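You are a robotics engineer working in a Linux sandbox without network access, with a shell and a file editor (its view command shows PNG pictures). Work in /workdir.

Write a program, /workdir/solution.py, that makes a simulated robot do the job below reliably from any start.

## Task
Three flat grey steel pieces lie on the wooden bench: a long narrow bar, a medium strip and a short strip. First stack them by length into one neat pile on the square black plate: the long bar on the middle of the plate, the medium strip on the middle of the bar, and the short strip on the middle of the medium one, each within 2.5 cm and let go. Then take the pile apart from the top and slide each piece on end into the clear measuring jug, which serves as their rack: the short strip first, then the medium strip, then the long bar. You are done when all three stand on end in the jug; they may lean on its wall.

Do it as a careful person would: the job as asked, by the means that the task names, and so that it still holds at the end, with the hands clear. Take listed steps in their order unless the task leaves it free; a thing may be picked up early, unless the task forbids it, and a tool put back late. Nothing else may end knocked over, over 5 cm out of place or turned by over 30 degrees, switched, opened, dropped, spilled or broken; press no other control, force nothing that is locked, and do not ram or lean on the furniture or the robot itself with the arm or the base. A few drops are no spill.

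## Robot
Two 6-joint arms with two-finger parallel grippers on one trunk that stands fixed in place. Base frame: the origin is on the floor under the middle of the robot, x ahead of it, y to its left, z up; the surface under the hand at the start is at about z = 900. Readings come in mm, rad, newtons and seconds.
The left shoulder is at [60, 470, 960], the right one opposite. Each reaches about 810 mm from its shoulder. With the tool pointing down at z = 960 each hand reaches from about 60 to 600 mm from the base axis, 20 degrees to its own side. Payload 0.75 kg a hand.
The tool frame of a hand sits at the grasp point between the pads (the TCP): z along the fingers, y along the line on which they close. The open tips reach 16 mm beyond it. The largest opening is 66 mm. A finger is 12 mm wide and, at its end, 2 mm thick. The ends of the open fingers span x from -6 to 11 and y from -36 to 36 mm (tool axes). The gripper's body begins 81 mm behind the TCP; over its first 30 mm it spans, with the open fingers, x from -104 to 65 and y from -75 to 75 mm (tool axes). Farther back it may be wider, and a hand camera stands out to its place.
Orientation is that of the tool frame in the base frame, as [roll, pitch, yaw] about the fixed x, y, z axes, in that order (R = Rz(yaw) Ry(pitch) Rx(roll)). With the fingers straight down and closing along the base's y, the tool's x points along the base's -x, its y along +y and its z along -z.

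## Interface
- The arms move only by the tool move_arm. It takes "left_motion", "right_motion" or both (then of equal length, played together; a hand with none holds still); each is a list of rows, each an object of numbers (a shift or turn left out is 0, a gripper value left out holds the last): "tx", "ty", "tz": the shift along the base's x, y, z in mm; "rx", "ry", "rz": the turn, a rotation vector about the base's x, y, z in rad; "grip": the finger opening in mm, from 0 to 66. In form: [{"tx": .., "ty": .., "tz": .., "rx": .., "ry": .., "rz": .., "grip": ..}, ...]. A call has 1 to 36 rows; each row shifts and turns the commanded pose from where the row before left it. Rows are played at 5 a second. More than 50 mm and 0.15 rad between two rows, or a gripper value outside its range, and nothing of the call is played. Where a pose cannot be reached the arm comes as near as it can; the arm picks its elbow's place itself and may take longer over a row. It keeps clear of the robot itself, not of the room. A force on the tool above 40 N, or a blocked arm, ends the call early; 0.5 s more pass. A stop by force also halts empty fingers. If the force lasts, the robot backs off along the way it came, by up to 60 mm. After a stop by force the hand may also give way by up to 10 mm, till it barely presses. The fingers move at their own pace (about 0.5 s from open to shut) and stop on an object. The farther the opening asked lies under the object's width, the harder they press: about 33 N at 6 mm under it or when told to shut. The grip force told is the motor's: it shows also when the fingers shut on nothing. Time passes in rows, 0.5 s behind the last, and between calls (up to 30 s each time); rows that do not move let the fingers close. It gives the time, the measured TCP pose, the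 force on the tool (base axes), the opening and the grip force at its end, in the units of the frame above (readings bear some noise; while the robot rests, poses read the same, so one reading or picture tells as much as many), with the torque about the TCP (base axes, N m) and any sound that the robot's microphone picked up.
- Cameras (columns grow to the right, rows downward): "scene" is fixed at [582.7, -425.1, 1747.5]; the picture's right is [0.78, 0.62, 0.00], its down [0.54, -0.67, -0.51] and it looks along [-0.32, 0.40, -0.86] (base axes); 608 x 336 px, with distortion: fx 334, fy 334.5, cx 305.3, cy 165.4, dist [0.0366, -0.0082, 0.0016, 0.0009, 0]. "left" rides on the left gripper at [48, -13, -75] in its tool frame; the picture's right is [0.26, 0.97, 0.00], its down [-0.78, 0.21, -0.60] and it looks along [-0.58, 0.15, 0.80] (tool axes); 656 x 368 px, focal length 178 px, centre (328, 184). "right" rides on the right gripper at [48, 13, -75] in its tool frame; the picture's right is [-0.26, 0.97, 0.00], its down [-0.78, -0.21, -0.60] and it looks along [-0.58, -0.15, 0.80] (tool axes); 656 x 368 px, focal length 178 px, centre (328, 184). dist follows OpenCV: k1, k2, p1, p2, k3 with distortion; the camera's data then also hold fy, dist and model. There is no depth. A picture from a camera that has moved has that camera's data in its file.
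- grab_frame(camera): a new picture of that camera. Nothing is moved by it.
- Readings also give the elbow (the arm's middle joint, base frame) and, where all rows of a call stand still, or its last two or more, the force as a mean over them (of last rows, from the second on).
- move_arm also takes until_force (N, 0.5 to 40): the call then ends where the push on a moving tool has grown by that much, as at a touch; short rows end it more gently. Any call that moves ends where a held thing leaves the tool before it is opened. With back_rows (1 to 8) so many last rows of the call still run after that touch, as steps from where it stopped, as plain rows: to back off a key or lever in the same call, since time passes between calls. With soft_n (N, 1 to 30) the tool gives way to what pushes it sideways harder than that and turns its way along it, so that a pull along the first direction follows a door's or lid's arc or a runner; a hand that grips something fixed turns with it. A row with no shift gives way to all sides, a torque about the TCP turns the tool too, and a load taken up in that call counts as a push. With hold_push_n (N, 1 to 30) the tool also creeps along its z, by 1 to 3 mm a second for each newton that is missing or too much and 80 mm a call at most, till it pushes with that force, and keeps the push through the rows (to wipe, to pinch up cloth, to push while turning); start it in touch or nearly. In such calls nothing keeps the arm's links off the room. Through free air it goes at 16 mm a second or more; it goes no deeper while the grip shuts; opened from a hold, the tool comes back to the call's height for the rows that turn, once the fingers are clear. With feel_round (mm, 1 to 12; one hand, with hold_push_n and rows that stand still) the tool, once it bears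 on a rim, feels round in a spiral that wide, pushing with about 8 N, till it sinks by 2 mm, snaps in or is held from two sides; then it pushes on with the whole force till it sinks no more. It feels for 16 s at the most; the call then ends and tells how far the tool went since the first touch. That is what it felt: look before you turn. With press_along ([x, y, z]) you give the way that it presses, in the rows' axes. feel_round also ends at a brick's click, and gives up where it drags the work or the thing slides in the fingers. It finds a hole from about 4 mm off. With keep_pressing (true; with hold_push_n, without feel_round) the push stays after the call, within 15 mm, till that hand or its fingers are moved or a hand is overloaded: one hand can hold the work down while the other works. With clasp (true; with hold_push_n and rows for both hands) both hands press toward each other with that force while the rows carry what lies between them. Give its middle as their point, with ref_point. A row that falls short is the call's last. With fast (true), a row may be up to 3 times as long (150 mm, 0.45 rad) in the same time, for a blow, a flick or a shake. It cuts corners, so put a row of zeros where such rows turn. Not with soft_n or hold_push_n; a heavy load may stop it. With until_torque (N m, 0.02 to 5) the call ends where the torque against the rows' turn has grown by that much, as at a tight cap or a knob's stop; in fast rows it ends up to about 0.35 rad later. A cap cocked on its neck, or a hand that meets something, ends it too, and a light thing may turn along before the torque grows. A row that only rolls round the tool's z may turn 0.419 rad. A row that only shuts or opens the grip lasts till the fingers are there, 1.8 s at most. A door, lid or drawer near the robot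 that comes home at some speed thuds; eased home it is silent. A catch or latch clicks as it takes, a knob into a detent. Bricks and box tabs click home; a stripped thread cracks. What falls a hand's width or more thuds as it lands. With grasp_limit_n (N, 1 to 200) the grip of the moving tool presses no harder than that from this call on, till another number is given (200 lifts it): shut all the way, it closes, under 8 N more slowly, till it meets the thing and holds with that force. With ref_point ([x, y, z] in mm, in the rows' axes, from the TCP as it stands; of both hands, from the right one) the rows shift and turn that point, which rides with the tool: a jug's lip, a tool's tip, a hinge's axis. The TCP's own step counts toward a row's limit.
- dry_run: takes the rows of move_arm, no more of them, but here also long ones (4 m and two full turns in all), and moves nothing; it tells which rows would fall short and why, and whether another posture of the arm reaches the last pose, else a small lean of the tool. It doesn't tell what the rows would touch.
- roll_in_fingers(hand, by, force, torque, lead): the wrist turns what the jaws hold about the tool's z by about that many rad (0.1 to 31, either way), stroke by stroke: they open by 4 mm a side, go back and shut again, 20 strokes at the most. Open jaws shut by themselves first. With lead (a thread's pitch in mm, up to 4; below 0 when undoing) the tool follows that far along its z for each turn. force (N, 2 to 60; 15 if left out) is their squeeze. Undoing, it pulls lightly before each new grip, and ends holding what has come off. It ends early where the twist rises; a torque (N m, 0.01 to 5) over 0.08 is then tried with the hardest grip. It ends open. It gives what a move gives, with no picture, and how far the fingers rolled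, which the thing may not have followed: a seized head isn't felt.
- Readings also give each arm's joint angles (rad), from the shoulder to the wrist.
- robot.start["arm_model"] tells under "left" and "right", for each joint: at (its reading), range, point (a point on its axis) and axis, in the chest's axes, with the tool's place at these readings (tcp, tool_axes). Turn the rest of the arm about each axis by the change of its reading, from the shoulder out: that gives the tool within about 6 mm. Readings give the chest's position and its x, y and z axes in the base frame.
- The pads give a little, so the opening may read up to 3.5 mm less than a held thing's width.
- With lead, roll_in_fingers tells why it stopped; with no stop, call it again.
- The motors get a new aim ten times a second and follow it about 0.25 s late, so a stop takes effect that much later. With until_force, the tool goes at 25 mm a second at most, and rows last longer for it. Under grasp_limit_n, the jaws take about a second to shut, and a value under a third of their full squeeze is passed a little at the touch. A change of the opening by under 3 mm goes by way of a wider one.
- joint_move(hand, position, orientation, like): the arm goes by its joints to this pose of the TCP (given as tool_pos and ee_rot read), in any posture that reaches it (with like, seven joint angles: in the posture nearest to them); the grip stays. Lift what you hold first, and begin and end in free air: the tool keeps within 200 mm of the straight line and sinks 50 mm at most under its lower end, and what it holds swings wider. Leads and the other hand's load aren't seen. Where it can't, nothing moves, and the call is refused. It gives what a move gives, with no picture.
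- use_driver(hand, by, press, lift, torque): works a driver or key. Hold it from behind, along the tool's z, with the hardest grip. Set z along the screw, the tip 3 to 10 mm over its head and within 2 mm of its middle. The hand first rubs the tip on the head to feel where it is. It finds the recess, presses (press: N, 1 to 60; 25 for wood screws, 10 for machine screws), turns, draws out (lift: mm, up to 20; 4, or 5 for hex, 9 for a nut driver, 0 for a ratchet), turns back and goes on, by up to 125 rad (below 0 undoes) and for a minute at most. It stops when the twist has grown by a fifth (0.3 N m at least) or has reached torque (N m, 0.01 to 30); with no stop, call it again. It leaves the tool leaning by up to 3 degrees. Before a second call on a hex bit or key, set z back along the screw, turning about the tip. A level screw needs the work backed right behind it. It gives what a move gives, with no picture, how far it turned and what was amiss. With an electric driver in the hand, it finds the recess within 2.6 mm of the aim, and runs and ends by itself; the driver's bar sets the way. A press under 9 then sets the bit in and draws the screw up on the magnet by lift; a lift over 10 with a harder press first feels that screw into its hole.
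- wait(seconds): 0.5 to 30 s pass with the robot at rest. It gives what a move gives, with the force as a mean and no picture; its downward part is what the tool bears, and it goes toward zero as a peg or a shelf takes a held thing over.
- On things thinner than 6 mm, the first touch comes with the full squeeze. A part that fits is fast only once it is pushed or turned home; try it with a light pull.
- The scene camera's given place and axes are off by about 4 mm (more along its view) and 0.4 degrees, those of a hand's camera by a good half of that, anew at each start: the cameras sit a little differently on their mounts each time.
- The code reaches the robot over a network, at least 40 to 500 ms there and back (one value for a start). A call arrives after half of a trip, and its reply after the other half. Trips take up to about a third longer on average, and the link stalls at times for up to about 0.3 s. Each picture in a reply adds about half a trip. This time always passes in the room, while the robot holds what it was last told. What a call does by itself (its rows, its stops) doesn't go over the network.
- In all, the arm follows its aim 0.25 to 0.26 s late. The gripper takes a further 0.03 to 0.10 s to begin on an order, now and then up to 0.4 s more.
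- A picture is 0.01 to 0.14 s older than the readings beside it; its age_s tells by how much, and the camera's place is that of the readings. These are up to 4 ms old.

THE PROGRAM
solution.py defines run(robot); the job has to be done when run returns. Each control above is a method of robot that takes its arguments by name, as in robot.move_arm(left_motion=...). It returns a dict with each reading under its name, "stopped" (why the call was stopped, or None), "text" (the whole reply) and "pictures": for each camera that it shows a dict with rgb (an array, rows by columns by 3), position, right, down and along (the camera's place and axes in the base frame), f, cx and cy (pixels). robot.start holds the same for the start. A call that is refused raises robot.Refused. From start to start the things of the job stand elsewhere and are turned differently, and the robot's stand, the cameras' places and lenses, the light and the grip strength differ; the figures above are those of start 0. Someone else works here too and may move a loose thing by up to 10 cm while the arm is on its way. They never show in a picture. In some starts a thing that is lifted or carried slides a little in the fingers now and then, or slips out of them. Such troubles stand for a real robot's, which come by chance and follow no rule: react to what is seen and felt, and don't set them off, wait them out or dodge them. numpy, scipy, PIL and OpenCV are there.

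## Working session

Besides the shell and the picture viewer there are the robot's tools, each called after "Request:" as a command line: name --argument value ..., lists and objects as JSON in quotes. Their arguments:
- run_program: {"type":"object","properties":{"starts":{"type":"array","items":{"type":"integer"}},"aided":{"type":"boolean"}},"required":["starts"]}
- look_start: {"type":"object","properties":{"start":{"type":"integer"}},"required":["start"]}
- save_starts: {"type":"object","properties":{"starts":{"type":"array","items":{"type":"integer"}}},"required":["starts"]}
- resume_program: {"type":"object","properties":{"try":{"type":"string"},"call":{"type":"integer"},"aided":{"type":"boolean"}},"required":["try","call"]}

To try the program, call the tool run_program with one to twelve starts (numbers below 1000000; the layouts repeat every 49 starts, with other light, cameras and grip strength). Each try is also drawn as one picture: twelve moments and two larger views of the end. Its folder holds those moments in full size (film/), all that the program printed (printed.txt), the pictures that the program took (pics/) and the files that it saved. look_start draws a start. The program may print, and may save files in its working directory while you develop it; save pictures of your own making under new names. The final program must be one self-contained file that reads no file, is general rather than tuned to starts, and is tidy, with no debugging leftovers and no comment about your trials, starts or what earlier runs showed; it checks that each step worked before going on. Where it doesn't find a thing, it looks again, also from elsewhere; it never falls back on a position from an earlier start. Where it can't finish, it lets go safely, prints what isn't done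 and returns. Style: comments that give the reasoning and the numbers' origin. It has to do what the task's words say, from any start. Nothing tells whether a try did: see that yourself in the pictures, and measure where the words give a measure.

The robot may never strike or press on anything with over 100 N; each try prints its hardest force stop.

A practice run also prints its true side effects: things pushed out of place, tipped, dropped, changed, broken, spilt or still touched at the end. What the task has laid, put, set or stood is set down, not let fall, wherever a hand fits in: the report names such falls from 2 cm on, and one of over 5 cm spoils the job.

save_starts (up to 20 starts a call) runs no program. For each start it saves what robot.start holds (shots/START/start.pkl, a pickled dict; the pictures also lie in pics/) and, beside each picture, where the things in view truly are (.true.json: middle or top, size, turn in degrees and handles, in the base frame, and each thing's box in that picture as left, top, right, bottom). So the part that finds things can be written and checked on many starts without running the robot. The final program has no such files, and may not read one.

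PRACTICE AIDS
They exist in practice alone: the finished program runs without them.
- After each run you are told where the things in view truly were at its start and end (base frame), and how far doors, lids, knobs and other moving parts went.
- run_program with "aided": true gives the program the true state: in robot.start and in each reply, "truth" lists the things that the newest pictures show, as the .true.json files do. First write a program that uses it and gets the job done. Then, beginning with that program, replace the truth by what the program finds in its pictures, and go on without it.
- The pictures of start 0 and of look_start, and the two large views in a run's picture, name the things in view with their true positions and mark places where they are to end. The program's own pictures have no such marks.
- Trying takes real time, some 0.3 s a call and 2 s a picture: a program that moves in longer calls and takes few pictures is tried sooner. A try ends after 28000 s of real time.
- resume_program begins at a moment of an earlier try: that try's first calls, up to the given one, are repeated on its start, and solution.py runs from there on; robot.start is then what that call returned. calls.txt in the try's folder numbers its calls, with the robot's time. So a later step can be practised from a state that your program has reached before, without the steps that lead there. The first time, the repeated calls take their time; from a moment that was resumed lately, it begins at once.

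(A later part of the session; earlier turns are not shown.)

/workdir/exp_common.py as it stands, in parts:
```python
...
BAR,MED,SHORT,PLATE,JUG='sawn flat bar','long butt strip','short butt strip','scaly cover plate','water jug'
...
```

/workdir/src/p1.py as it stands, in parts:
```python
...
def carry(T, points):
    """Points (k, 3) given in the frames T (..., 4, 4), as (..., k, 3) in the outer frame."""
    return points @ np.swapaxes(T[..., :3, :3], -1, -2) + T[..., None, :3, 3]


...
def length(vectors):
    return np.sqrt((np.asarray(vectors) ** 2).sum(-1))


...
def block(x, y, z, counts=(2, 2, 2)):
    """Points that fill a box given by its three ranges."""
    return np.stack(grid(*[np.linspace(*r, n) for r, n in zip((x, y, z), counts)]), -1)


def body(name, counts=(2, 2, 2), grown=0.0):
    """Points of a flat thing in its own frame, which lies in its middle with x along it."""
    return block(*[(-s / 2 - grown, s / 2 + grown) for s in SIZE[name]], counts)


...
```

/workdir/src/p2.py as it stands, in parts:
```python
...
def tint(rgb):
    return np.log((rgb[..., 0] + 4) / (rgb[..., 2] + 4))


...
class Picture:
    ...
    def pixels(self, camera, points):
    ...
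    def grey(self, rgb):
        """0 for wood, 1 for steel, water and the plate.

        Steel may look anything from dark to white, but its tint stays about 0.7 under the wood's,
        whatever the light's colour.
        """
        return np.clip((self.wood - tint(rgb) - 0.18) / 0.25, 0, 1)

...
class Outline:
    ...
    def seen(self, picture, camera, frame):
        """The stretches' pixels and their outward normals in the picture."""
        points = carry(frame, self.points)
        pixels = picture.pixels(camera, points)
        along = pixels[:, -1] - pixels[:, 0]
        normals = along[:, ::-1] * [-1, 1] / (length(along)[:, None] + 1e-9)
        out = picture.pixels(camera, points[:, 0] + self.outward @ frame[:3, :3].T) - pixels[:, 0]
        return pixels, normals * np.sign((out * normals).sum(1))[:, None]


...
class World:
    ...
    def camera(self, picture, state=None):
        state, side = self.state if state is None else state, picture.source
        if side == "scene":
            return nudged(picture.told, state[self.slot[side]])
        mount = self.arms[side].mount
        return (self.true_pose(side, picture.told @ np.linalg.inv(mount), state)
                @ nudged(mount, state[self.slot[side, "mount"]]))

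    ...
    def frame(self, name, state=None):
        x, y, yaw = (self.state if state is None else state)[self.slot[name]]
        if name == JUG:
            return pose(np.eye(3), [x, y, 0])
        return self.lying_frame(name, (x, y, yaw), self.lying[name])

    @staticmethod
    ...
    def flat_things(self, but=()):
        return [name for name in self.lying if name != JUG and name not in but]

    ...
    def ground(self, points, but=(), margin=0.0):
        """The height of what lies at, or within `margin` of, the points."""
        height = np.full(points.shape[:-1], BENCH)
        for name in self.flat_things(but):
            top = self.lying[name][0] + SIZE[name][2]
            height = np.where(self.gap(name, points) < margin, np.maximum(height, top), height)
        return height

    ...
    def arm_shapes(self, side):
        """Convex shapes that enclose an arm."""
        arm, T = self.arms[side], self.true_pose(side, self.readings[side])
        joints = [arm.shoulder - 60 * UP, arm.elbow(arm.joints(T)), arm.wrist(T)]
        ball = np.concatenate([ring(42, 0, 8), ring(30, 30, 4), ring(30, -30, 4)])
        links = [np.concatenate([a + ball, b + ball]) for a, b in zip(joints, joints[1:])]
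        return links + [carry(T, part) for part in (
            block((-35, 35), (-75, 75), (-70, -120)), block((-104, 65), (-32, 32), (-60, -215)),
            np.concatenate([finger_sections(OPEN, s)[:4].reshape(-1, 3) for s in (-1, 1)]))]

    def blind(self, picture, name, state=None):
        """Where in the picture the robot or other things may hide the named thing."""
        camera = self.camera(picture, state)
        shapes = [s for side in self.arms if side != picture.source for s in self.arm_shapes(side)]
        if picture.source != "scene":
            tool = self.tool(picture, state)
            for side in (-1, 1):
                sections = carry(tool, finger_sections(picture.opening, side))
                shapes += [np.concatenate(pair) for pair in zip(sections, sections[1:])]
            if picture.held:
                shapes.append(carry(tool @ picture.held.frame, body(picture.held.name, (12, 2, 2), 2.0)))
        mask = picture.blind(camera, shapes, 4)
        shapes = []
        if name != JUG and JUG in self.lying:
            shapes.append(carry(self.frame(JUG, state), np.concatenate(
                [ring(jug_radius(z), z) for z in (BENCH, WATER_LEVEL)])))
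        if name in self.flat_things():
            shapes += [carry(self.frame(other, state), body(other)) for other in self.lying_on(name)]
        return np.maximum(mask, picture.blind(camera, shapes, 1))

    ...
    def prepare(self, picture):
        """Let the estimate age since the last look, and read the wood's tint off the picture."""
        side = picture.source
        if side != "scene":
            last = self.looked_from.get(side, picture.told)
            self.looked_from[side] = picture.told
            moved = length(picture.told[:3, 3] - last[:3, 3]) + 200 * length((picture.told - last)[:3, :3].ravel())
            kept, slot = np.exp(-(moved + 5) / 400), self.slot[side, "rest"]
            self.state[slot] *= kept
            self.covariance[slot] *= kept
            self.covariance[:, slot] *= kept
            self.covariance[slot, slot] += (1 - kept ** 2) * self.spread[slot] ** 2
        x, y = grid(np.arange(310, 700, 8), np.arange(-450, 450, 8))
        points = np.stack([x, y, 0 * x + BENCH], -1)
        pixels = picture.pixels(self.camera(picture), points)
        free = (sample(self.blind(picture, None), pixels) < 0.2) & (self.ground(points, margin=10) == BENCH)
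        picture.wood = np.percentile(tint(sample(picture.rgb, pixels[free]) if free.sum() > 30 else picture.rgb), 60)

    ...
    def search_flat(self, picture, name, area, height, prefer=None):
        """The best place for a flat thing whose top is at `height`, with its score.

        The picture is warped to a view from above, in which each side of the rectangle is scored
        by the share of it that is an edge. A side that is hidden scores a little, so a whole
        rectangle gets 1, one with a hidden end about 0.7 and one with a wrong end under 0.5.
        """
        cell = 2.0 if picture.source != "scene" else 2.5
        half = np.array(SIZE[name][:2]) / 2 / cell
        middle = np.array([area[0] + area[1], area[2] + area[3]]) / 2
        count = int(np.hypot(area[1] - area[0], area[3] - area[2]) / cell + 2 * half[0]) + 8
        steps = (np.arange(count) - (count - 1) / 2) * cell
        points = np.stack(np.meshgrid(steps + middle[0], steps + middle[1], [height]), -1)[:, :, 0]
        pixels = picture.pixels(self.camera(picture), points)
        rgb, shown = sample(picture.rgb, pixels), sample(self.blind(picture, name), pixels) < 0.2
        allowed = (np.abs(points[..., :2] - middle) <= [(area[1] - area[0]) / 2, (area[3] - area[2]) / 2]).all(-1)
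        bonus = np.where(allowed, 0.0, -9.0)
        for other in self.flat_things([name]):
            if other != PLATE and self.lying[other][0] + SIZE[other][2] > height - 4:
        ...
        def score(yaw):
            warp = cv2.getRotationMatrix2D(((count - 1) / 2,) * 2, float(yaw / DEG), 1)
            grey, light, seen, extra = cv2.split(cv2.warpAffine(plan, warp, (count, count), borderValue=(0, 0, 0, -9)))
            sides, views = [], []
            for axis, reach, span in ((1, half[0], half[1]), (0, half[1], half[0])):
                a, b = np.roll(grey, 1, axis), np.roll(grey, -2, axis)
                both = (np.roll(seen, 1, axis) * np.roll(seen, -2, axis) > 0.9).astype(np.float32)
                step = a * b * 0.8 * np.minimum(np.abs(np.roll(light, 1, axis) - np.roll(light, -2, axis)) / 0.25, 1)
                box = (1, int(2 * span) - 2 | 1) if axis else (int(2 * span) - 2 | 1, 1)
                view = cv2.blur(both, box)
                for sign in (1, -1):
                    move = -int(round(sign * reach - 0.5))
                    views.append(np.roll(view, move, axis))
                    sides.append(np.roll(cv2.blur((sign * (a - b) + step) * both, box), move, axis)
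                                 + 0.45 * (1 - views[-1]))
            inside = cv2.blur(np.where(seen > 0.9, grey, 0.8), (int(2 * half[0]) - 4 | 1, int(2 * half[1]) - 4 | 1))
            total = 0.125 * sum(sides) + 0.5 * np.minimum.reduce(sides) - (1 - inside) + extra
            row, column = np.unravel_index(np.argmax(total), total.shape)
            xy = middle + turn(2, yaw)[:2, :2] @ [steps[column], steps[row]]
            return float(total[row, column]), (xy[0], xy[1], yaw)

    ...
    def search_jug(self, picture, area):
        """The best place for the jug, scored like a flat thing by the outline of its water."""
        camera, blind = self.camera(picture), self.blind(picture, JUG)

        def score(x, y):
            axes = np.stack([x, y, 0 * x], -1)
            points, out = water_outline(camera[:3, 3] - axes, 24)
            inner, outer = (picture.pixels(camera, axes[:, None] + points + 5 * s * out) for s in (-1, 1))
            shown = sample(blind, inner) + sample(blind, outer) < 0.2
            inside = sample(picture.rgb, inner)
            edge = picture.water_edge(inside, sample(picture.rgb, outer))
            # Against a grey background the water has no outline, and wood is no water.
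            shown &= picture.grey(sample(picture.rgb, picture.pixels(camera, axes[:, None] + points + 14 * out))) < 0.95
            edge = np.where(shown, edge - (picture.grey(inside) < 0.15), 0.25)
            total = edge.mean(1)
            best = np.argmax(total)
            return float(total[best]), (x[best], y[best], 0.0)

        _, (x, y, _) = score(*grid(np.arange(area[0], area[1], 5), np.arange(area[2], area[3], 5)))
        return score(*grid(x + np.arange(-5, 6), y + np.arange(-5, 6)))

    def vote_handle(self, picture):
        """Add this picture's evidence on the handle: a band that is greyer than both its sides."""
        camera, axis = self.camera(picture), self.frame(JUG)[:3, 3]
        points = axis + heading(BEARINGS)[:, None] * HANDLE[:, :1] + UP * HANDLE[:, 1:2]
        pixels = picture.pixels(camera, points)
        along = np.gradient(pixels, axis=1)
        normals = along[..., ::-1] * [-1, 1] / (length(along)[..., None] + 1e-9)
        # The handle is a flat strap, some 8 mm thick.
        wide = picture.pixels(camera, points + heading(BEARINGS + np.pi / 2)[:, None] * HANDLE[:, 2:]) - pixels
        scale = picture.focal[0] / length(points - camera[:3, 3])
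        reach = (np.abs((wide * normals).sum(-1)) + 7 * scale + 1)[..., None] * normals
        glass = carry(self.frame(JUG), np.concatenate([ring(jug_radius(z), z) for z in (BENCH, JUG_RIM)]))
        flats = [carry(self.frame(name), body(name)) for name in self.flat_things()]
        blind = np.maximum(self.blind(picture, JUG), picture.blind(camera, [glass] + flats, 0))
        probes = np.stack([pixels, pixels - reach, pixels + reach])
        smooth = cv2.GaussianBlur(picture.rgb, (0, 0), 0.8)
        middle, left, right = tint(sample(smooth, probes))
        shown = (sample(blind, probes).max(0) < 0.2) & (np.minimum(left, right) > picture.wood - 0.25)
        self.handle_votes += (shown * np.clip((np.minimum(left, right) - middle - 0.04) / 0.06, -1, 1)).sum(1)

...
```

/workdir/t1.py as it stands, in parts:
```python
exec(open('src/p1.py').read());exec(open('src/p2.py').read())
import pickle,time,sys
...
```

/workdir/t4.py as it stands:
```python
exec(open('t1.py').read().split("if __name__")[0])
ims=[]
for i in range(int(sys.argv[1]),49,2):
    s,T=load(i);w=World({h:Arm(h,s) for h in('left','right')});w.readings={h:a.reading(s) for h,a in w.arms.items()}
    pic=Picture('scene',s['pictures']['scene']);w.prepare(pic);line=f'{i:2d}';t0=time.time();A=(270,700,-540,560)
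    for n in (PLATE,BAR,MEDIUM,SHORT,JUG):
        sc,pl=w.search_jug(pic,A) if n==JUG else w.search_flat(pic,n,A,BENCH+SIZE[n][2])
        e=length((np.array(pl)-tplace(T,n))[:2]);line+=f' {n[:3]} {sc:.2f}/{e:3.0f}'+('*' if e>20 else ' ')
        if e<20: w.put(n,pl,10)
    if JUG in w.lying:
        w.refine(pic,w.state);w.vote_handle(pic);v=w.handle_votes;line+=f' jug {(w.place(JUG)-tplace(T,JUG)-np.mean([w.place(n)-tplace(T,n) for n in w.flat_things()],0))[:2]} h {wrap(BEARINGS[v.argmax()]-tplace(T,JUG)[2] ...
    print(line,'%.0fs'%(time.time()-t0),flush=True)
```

View /workdir/dev/a.png

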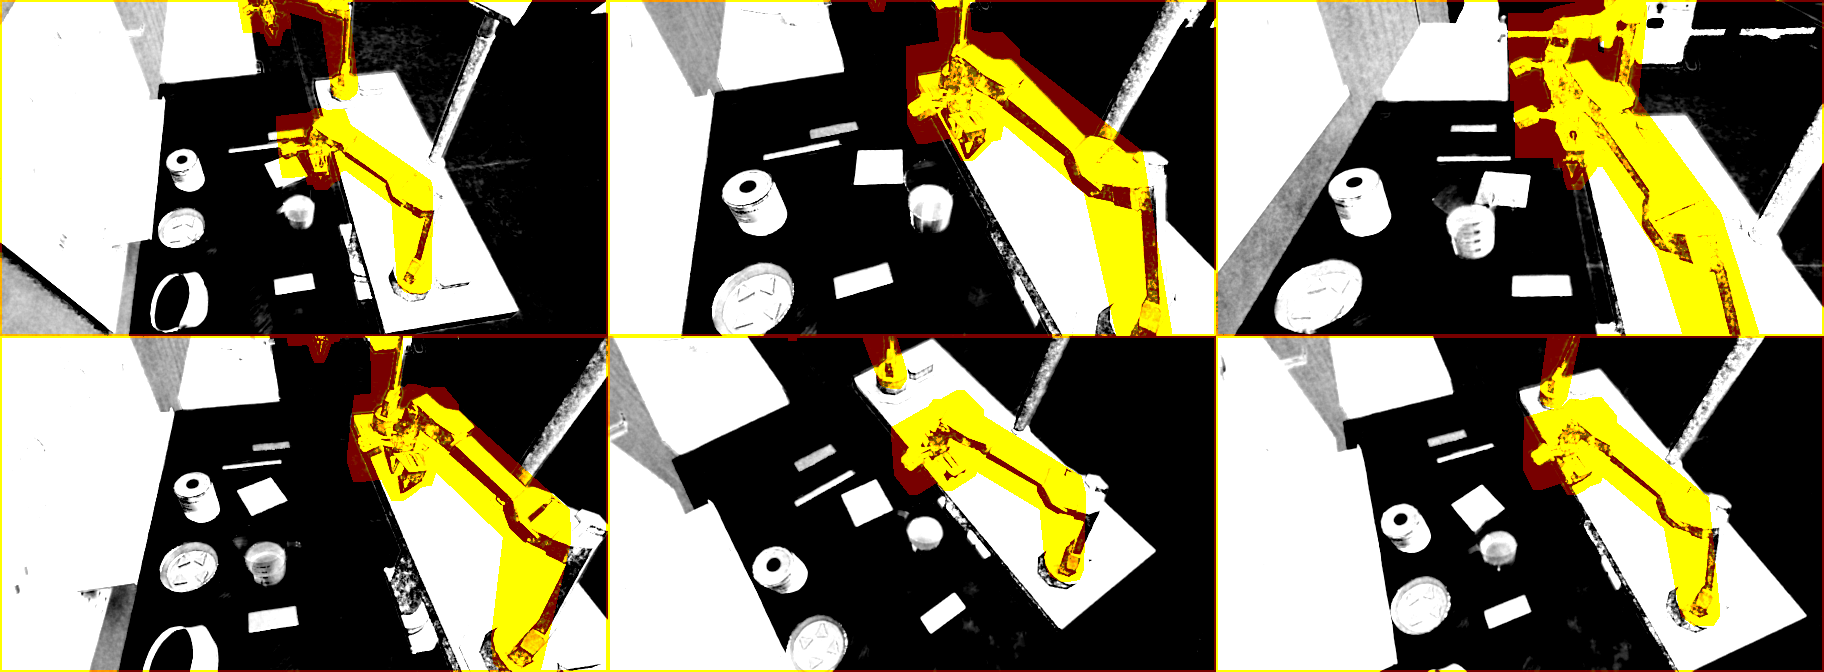

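```bash
cd /workdir && python3 - <<'EOF'
s=open('src/p2.py').read()
s=s.replace('''but its tint stays about 0.7 under the wood's,''','''but its tint stays 0.35 to 0.7 under the wood's,''')
s=s.replace("np.clip((self.wood - tint(rgb) - 0.18) / 0.25, 0, 1)","np.clip((self.wood - tint(rgb) - 0.14) / 0.2, 0, 1)")
s=s.replace('''        cell = 2.0 if picture.source != "scene" else 2.5
        half = np.array(SIZE[name][:2]) / 2 / cell
        middle = np.array([area[0] + area[1], area[2] + area[3]]) / 2
''','''        camera, middle = self.camera(picture), np.array([area[0] + area[1], area[2] + area[3]]) / 2
        grain = length(camera[:3, 3] - [*middle, height]) / picture.focal[0]
        cell, skip = (2.0, 1) if grain < 1.2 else (2.0, 2) if grain < 2 else (3.0, 2)
        half = np.array(SIZE[name][:2]) / 2 / cell
''')
s=s.replace('''        pixels = picture.pixels(self.camera(picture), points)
        rgb, shown''','''        pixels = picture.pixels(camera, points)
        rgb, shown''')
s=s.replace('''                a, b = np.roll(grey, 1, axis), np.roll(grey, -2, axis)
                both = (np.roll(seen, 1, axis) * np.roll(seen, -2, axis) > 0.9).astype(np.float32)
                step = a * b * 0.8 * np.minimum(np.abs(np.roll(light, 1, axis) - np.roll(light, -2, axis)) / 0.25, 1)
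''','''                (a, b), (light_a, light_b), (seen_a, seen_b) = (
                    (np.roll(v, skip, axis), np.roll(v, -skip - 1, axis)) for v in (grey, light, seen))
                both = (seen_a * seen_b > 0.9).astype(np.float32)
                step = a * b * 0.8 * np.minimum(np.abs(light_a - light_b) / 0.25, 1)
''')
s=s.replace('''        camera, blind = self.camera(picture), self.blind(picture, JUG)

        def score(x, y):
            axes = np.stack([x, y, 0 * x], -1)
''','''        camera, blind = self.camera(picture), self.blind(picture, JUG)

        def score(x, y):
            axes = np.stack([x, y, 0 * x], -1)
            taken = self.ground(axes, margin=FOOT_RADIUS - 15) > BENCH
''')
s=s.replace("            total = edge.mean(1)\n","            total = edge.mean(1) - taken\n")
s=s.replace('''        if name in self.flat_things():
            shapes +=''','''        if name == JUG:
            shapes += [carry(self.frame(other, state), body(other)) for other in self.flat_things()]
        if name in self.flat_things():
            shapes +=''')
s=s.replace('''        flats = [carry(self.frame(name), body(name)) for name in self.flat_things()]
        blind = np.maximum(self.blind(picture, JUG), picture.blind(camera, [glass] + flats, 0))
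''','''        blind = np.maximum(self.blind(picture, JUG), picture.blind(camera, [glass], 0))
''')
s=s.replace('''            block((-35, 35), (-75, 75), (-70, -120)), block((-104, 65), (-32, 32), (-60, -215)),
''','''            block((-30, 30), (-75, 75), (-70, -120)), block((-104, 65), (-28, 28), (-70, -140)),
            block((-45, 45), (-35, 35), (-100, -215)),
''')
open('src/p2.py','w').write(s)
EOF
sed -i "s|('\*' if e>20 else ' ')|(f'*{np.round(pl[:2])}' if e>22 else ' ')|; s|if e<20: w.put|if e<22: w.put|" t4.py
export OMP_NUM_THREADS=1; (python3 t4.py 0 > dev/o0.txt &  python3 t4.py 1 > dev/o1.txt; wait); sort -n dev/o0.txt dev/o1.txt | sed 's/  */ /g; s/pla //; s/lon //; s/med //; s/sho //'
```

```text
 0 0.55/ 2 0.44/141*[ 353. -107.] 0.91/ 5 0.64/ 2 jug 0.88/ 2 jug [-1.6 1.4] h -39 v1.0 n49 5s
 1 0.98/ 9 1.00/ 11 1.00/ 10 0.94/ 14 jug 0.89/ 18 jug [-0.3 4. ] h -61 v0.0 n40 5s
 2 0.99/ 1 0.99/ 4 1.00/ 1 0.99/ 3 jug 0.74/ 6 jug [1.9 1.6] h -46 v0.0 n41 4s
 3 0.48/ 12 0.60/ 12 0.50/213*[379. 29.] 1.00/ 8 jug 0.81/ 13 jug [-1.2 -0.7] h 178 v0.0 n47 4s
 4 0.63/ 9 0.76/ 9 0.89/ 10 0.98/ 10 jug 0.67/ 8 jug [-2.2 -0.5] h -17 v0.0 n61 4s
 5 0.97/ 16 0.97/ 15 0.97/ 16 1.00/ 16 jug 0.80/ 17 jug [-0.4 -1.9] h 160 v0.4 n49 4s
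 6 0.94/ 4 0.58/259*[451. 109.] 0.94/ 3 0.97/ 6 jug 0.82/ 7 jug [-3.2 -0.6] h 80 v0.0 n46 4s
 7 0.97/ 5 0.87/ 8 0.93/ 7 0.98/ 4 jug 0.87/ 6 jug [-2. -1.1] h -46 v0.0 n48 4s
 8 1.00/ 10 0.94/ 9 1.00/ 9 1.00/ 11 jug 0.58/ 7 jug [-2.2 1.7] h 114 v-1.2 n53 4s
 9 0.89/ 7 0.92/ 8 0.91/ 8 1.00/ 3 jug 0.87/ 8 jug [-1.8 -3.8] h -130 v0.0 n51 4s
10 0.90/ 6 0.91/ 6 0.86/ 9 0.96/ 5 jug 0.54/ 9 jug [-2.6 -3.1] h -94 v-1.2 n51 4s
11 0.61/ 7 0.92/ 7 0.99/ 8 0.97/ 6 jug 0.90/ 7 jug [-2.3 0.1] h 99 v0.0 n49 4s
12 0.70/ 9 0.85/ 9 0.87/ 9 1.00/ 5 jug 0.88/ 6 jug [-0.1 -6.9] h 1 v2.5 n48 4s
13 1.00/ 2 1.00/ 2 0.99/ 4 0.99/ 3 jug 0.85/ 6 jug [-0. -1.1] h 34 v1.3 n30 4s
14 0.99/ 7 0.95/ 7 1.00/ 11 0.98/ 7 jug 0.77/ 5 jug [0.8 2. ] h 85 v0.0 n45 4s
15 0.92/ 9 0.92/ 12 0.86/ 16 0.99/ 2 jug 0.98/ 12 jug [-0.9 1. ] h -56 v0.0 n40 4s
16 0.98/ 5 0.95/ 6 0.99/ 5 0.99/ 2 jug 0.60/ 10 jug [-0.3 1.3] h -29 v0.0 n22 4s
17 0.60/ 9 0.72/ 11 0.64/ 8 1.00/ 11 jug 0.97/ 14 jug [-1. -2.7] h 105 v0.0 n44 5s
18 0.78/ 11 0.66/ 14 0.59/ 12 1.00/ 6 jug 1.00/ 7 jug [-1.8 -2.5] h -151 v0.3 n43 5s
19 0.93/ 6 0.99/ 6 1.00/ 7 0.97/ 11 jug 0.91/ 15 jug [0.1 3. ] h 0 v5.1 n4 5s
20 0.93/ 4 0.95/ 4 0.94/ 7 0.99/ 5 jug 1.00/ 7 jug [-2.1 -2.1] h -3 v4.2 n20 5s
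21 0.77/ 6 1.00/ 4 1.00/ 8 0.98/ 3 jug 0.54/ 6 jug [-0.8 3. ] h 142 v0.0 n39 5s
22 0.97/ 9 0.98/ 11 0.94/ 14 0.99/ 4 jug 0.62/ 2 jug [-3.6 -2.3] h 14 v0.0 n53 6s
23 0.85/ 6 0.90/ 5 0.93/ 7 1.00/ 3 jug 0.61/ 9 jug [-2.4 0.3] h 0 v4.0 n11 5s
24 0.95/ 5 0.86/ 5 0.97/ 6 0.97/ 6 jug 0.76/ 6 jug [-0.9 -2. ] h 6 v0.0 n59 5s
25 0.64/ 13 0.57/ 15 0.61/ 19 1.00/ 10 jug 0.76/ 10 jug [ 3.8 -2.4] h -5 v3.0 n22 5s
26 0.53/ 7 0.81/ 5 0.86/ 9 1.00/ 4 jug 0.93/ 8 jug [-0.2 -5.7] h 2 v3.8 n5 6s
27 0.92/ 13 0.99/ 14 0.94/ 18 1.00/ 10 jug 0.99/ 7 jug [-1.6 -5.9] h 10 v1.1 n50 5s
28 0.86/ 8 0.63/ 9 0.59/ 10 1.00/ 4 jug 1.00/ 10 jug [-0.9 -4.4] h 8 v7.6 n3 6s
29 0.94/ 12 0.94/ 18 0.88/ 15 1.00/ 14 jug 0.84/ 10 jug [-1.2 2.1] h 107 v0.5 n50 5s
30 0.94/ 6 0.97/ 5 0.92/ 4 0.99/ 8 jug 0.74/ 9 jug [ 0.1 -2. ] h 2 v2.1 n12 5s
31 0.73/ 4 0.91/ 5 0.57/221*[413. -49.] 0.98/ 3 jug 0.88/ 5 jug [ 2.4 -2.4] h -71 v0.0 n38 5s
32 0.90/ 15 0.94/ 18 0.95/ 23*[ 506. -452.] 1.00/ 13 jug 0.83/ 11 jug [-1.2 -0.5] h 10 v0.6 n52 5s
33 0.83/ 7 0.59/ 6 0.86/ 10 0.94/ 9 jug 0.94/ 3 jug [1.2 1.4] h 0 v2.5 n30 5s
34 0.54/ 9 0.63/ 9 0.57/ 9 1.00/ 8 jug 0.96/ 12 jug [ 1.1 -1.2] h 3 v3.0 n4 6s
35 0.69/ 13 0.92/ 12 0.90/ 15 1.00/ 9 jug 0.92/ 10 jug [-2.9 -4.4] h -167 v0.0 n43 6s
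36 0.99/ 7 1.00/ 5 0.99/ 4 1.00/ 12 jug 0.68/ 4 jug [-1.2 0.2] h 56 v0.0 n43 5s
37 0.91/ 2 0.92/ 5 0.92/ 7 0.99/ 4 jug 0.72/ 2 jug [ 0. -1.8] h 36 v0.0 n36 5s
38 0.94/ 8 1.00/ 8 0.59/ 5 0.99/ 9 jug 0.93/ 7 jug [4.4 3.6] h -35 v0.0 n56 5s
39 0.77/ 13 0.82/ 16 0.90/ 17 1.00/ 15 jug 0.68/ 18 jug [-0.1 2.6] h 2 v7.1 n3 5s
40 0.84/ 16 0.88/ 17 0.64/ 22 1.00/ 13 jug 0.88/ 9 jug [-2.9 -5.9] h -2 v2.0 n30 5s
41 0.63/ 6 0.85/ 4 0.92/ 3 1.00/ 6 jug 0.73/ 8 jug [ 0.5 -0.2] h 3 v2.0 n11 5s
42 0.91/ 2 0.95/ 6 0.93/ 6 1.00/ 4 jug 0.62/ 8 jug [-1.5 0.9] h 68 v0.0 n38 5s
43 0.98/ 6 0.99/ 9 0.98/ 8 0.99/ 4 jug 0.78/ 11 jug [-0. 1.] h 0 v7.8 n2 5s
44 0.98/ 10 1.00/ 8 0.98/ 9 0.98/ 8 jug 0.62/ 9 jug [-14.7 -5.4] h 7 v2.0 n25 5s
45 0.61/ 5 0.95/ 5 0.82/ 6 0.98/ 3 jug 0.96/ 3 jug [-1.8 -2.2] h 3 v6.8 n3 5s
46 0.98/ 1 0.97/ 2 0.55/236*[341. 65.] 0.85/ 4 jug 0.59/ 1 jug [0.2 0.6] h 27 v0.0 n61 5s
47 0.38/ 8 0.72/ 5 0.80/ 5 1.00/ 3 jug 0.98/ 3 jug [-0.6 -1.9] h 3 v4.9 n3 5s
48 0.47/ 5 0.95/ 2 0.97/ 3 1.00/ 2 jug 0.65/ 3 jug [ 1.5 -1.7] h -3 v7.0 n2 4s
```

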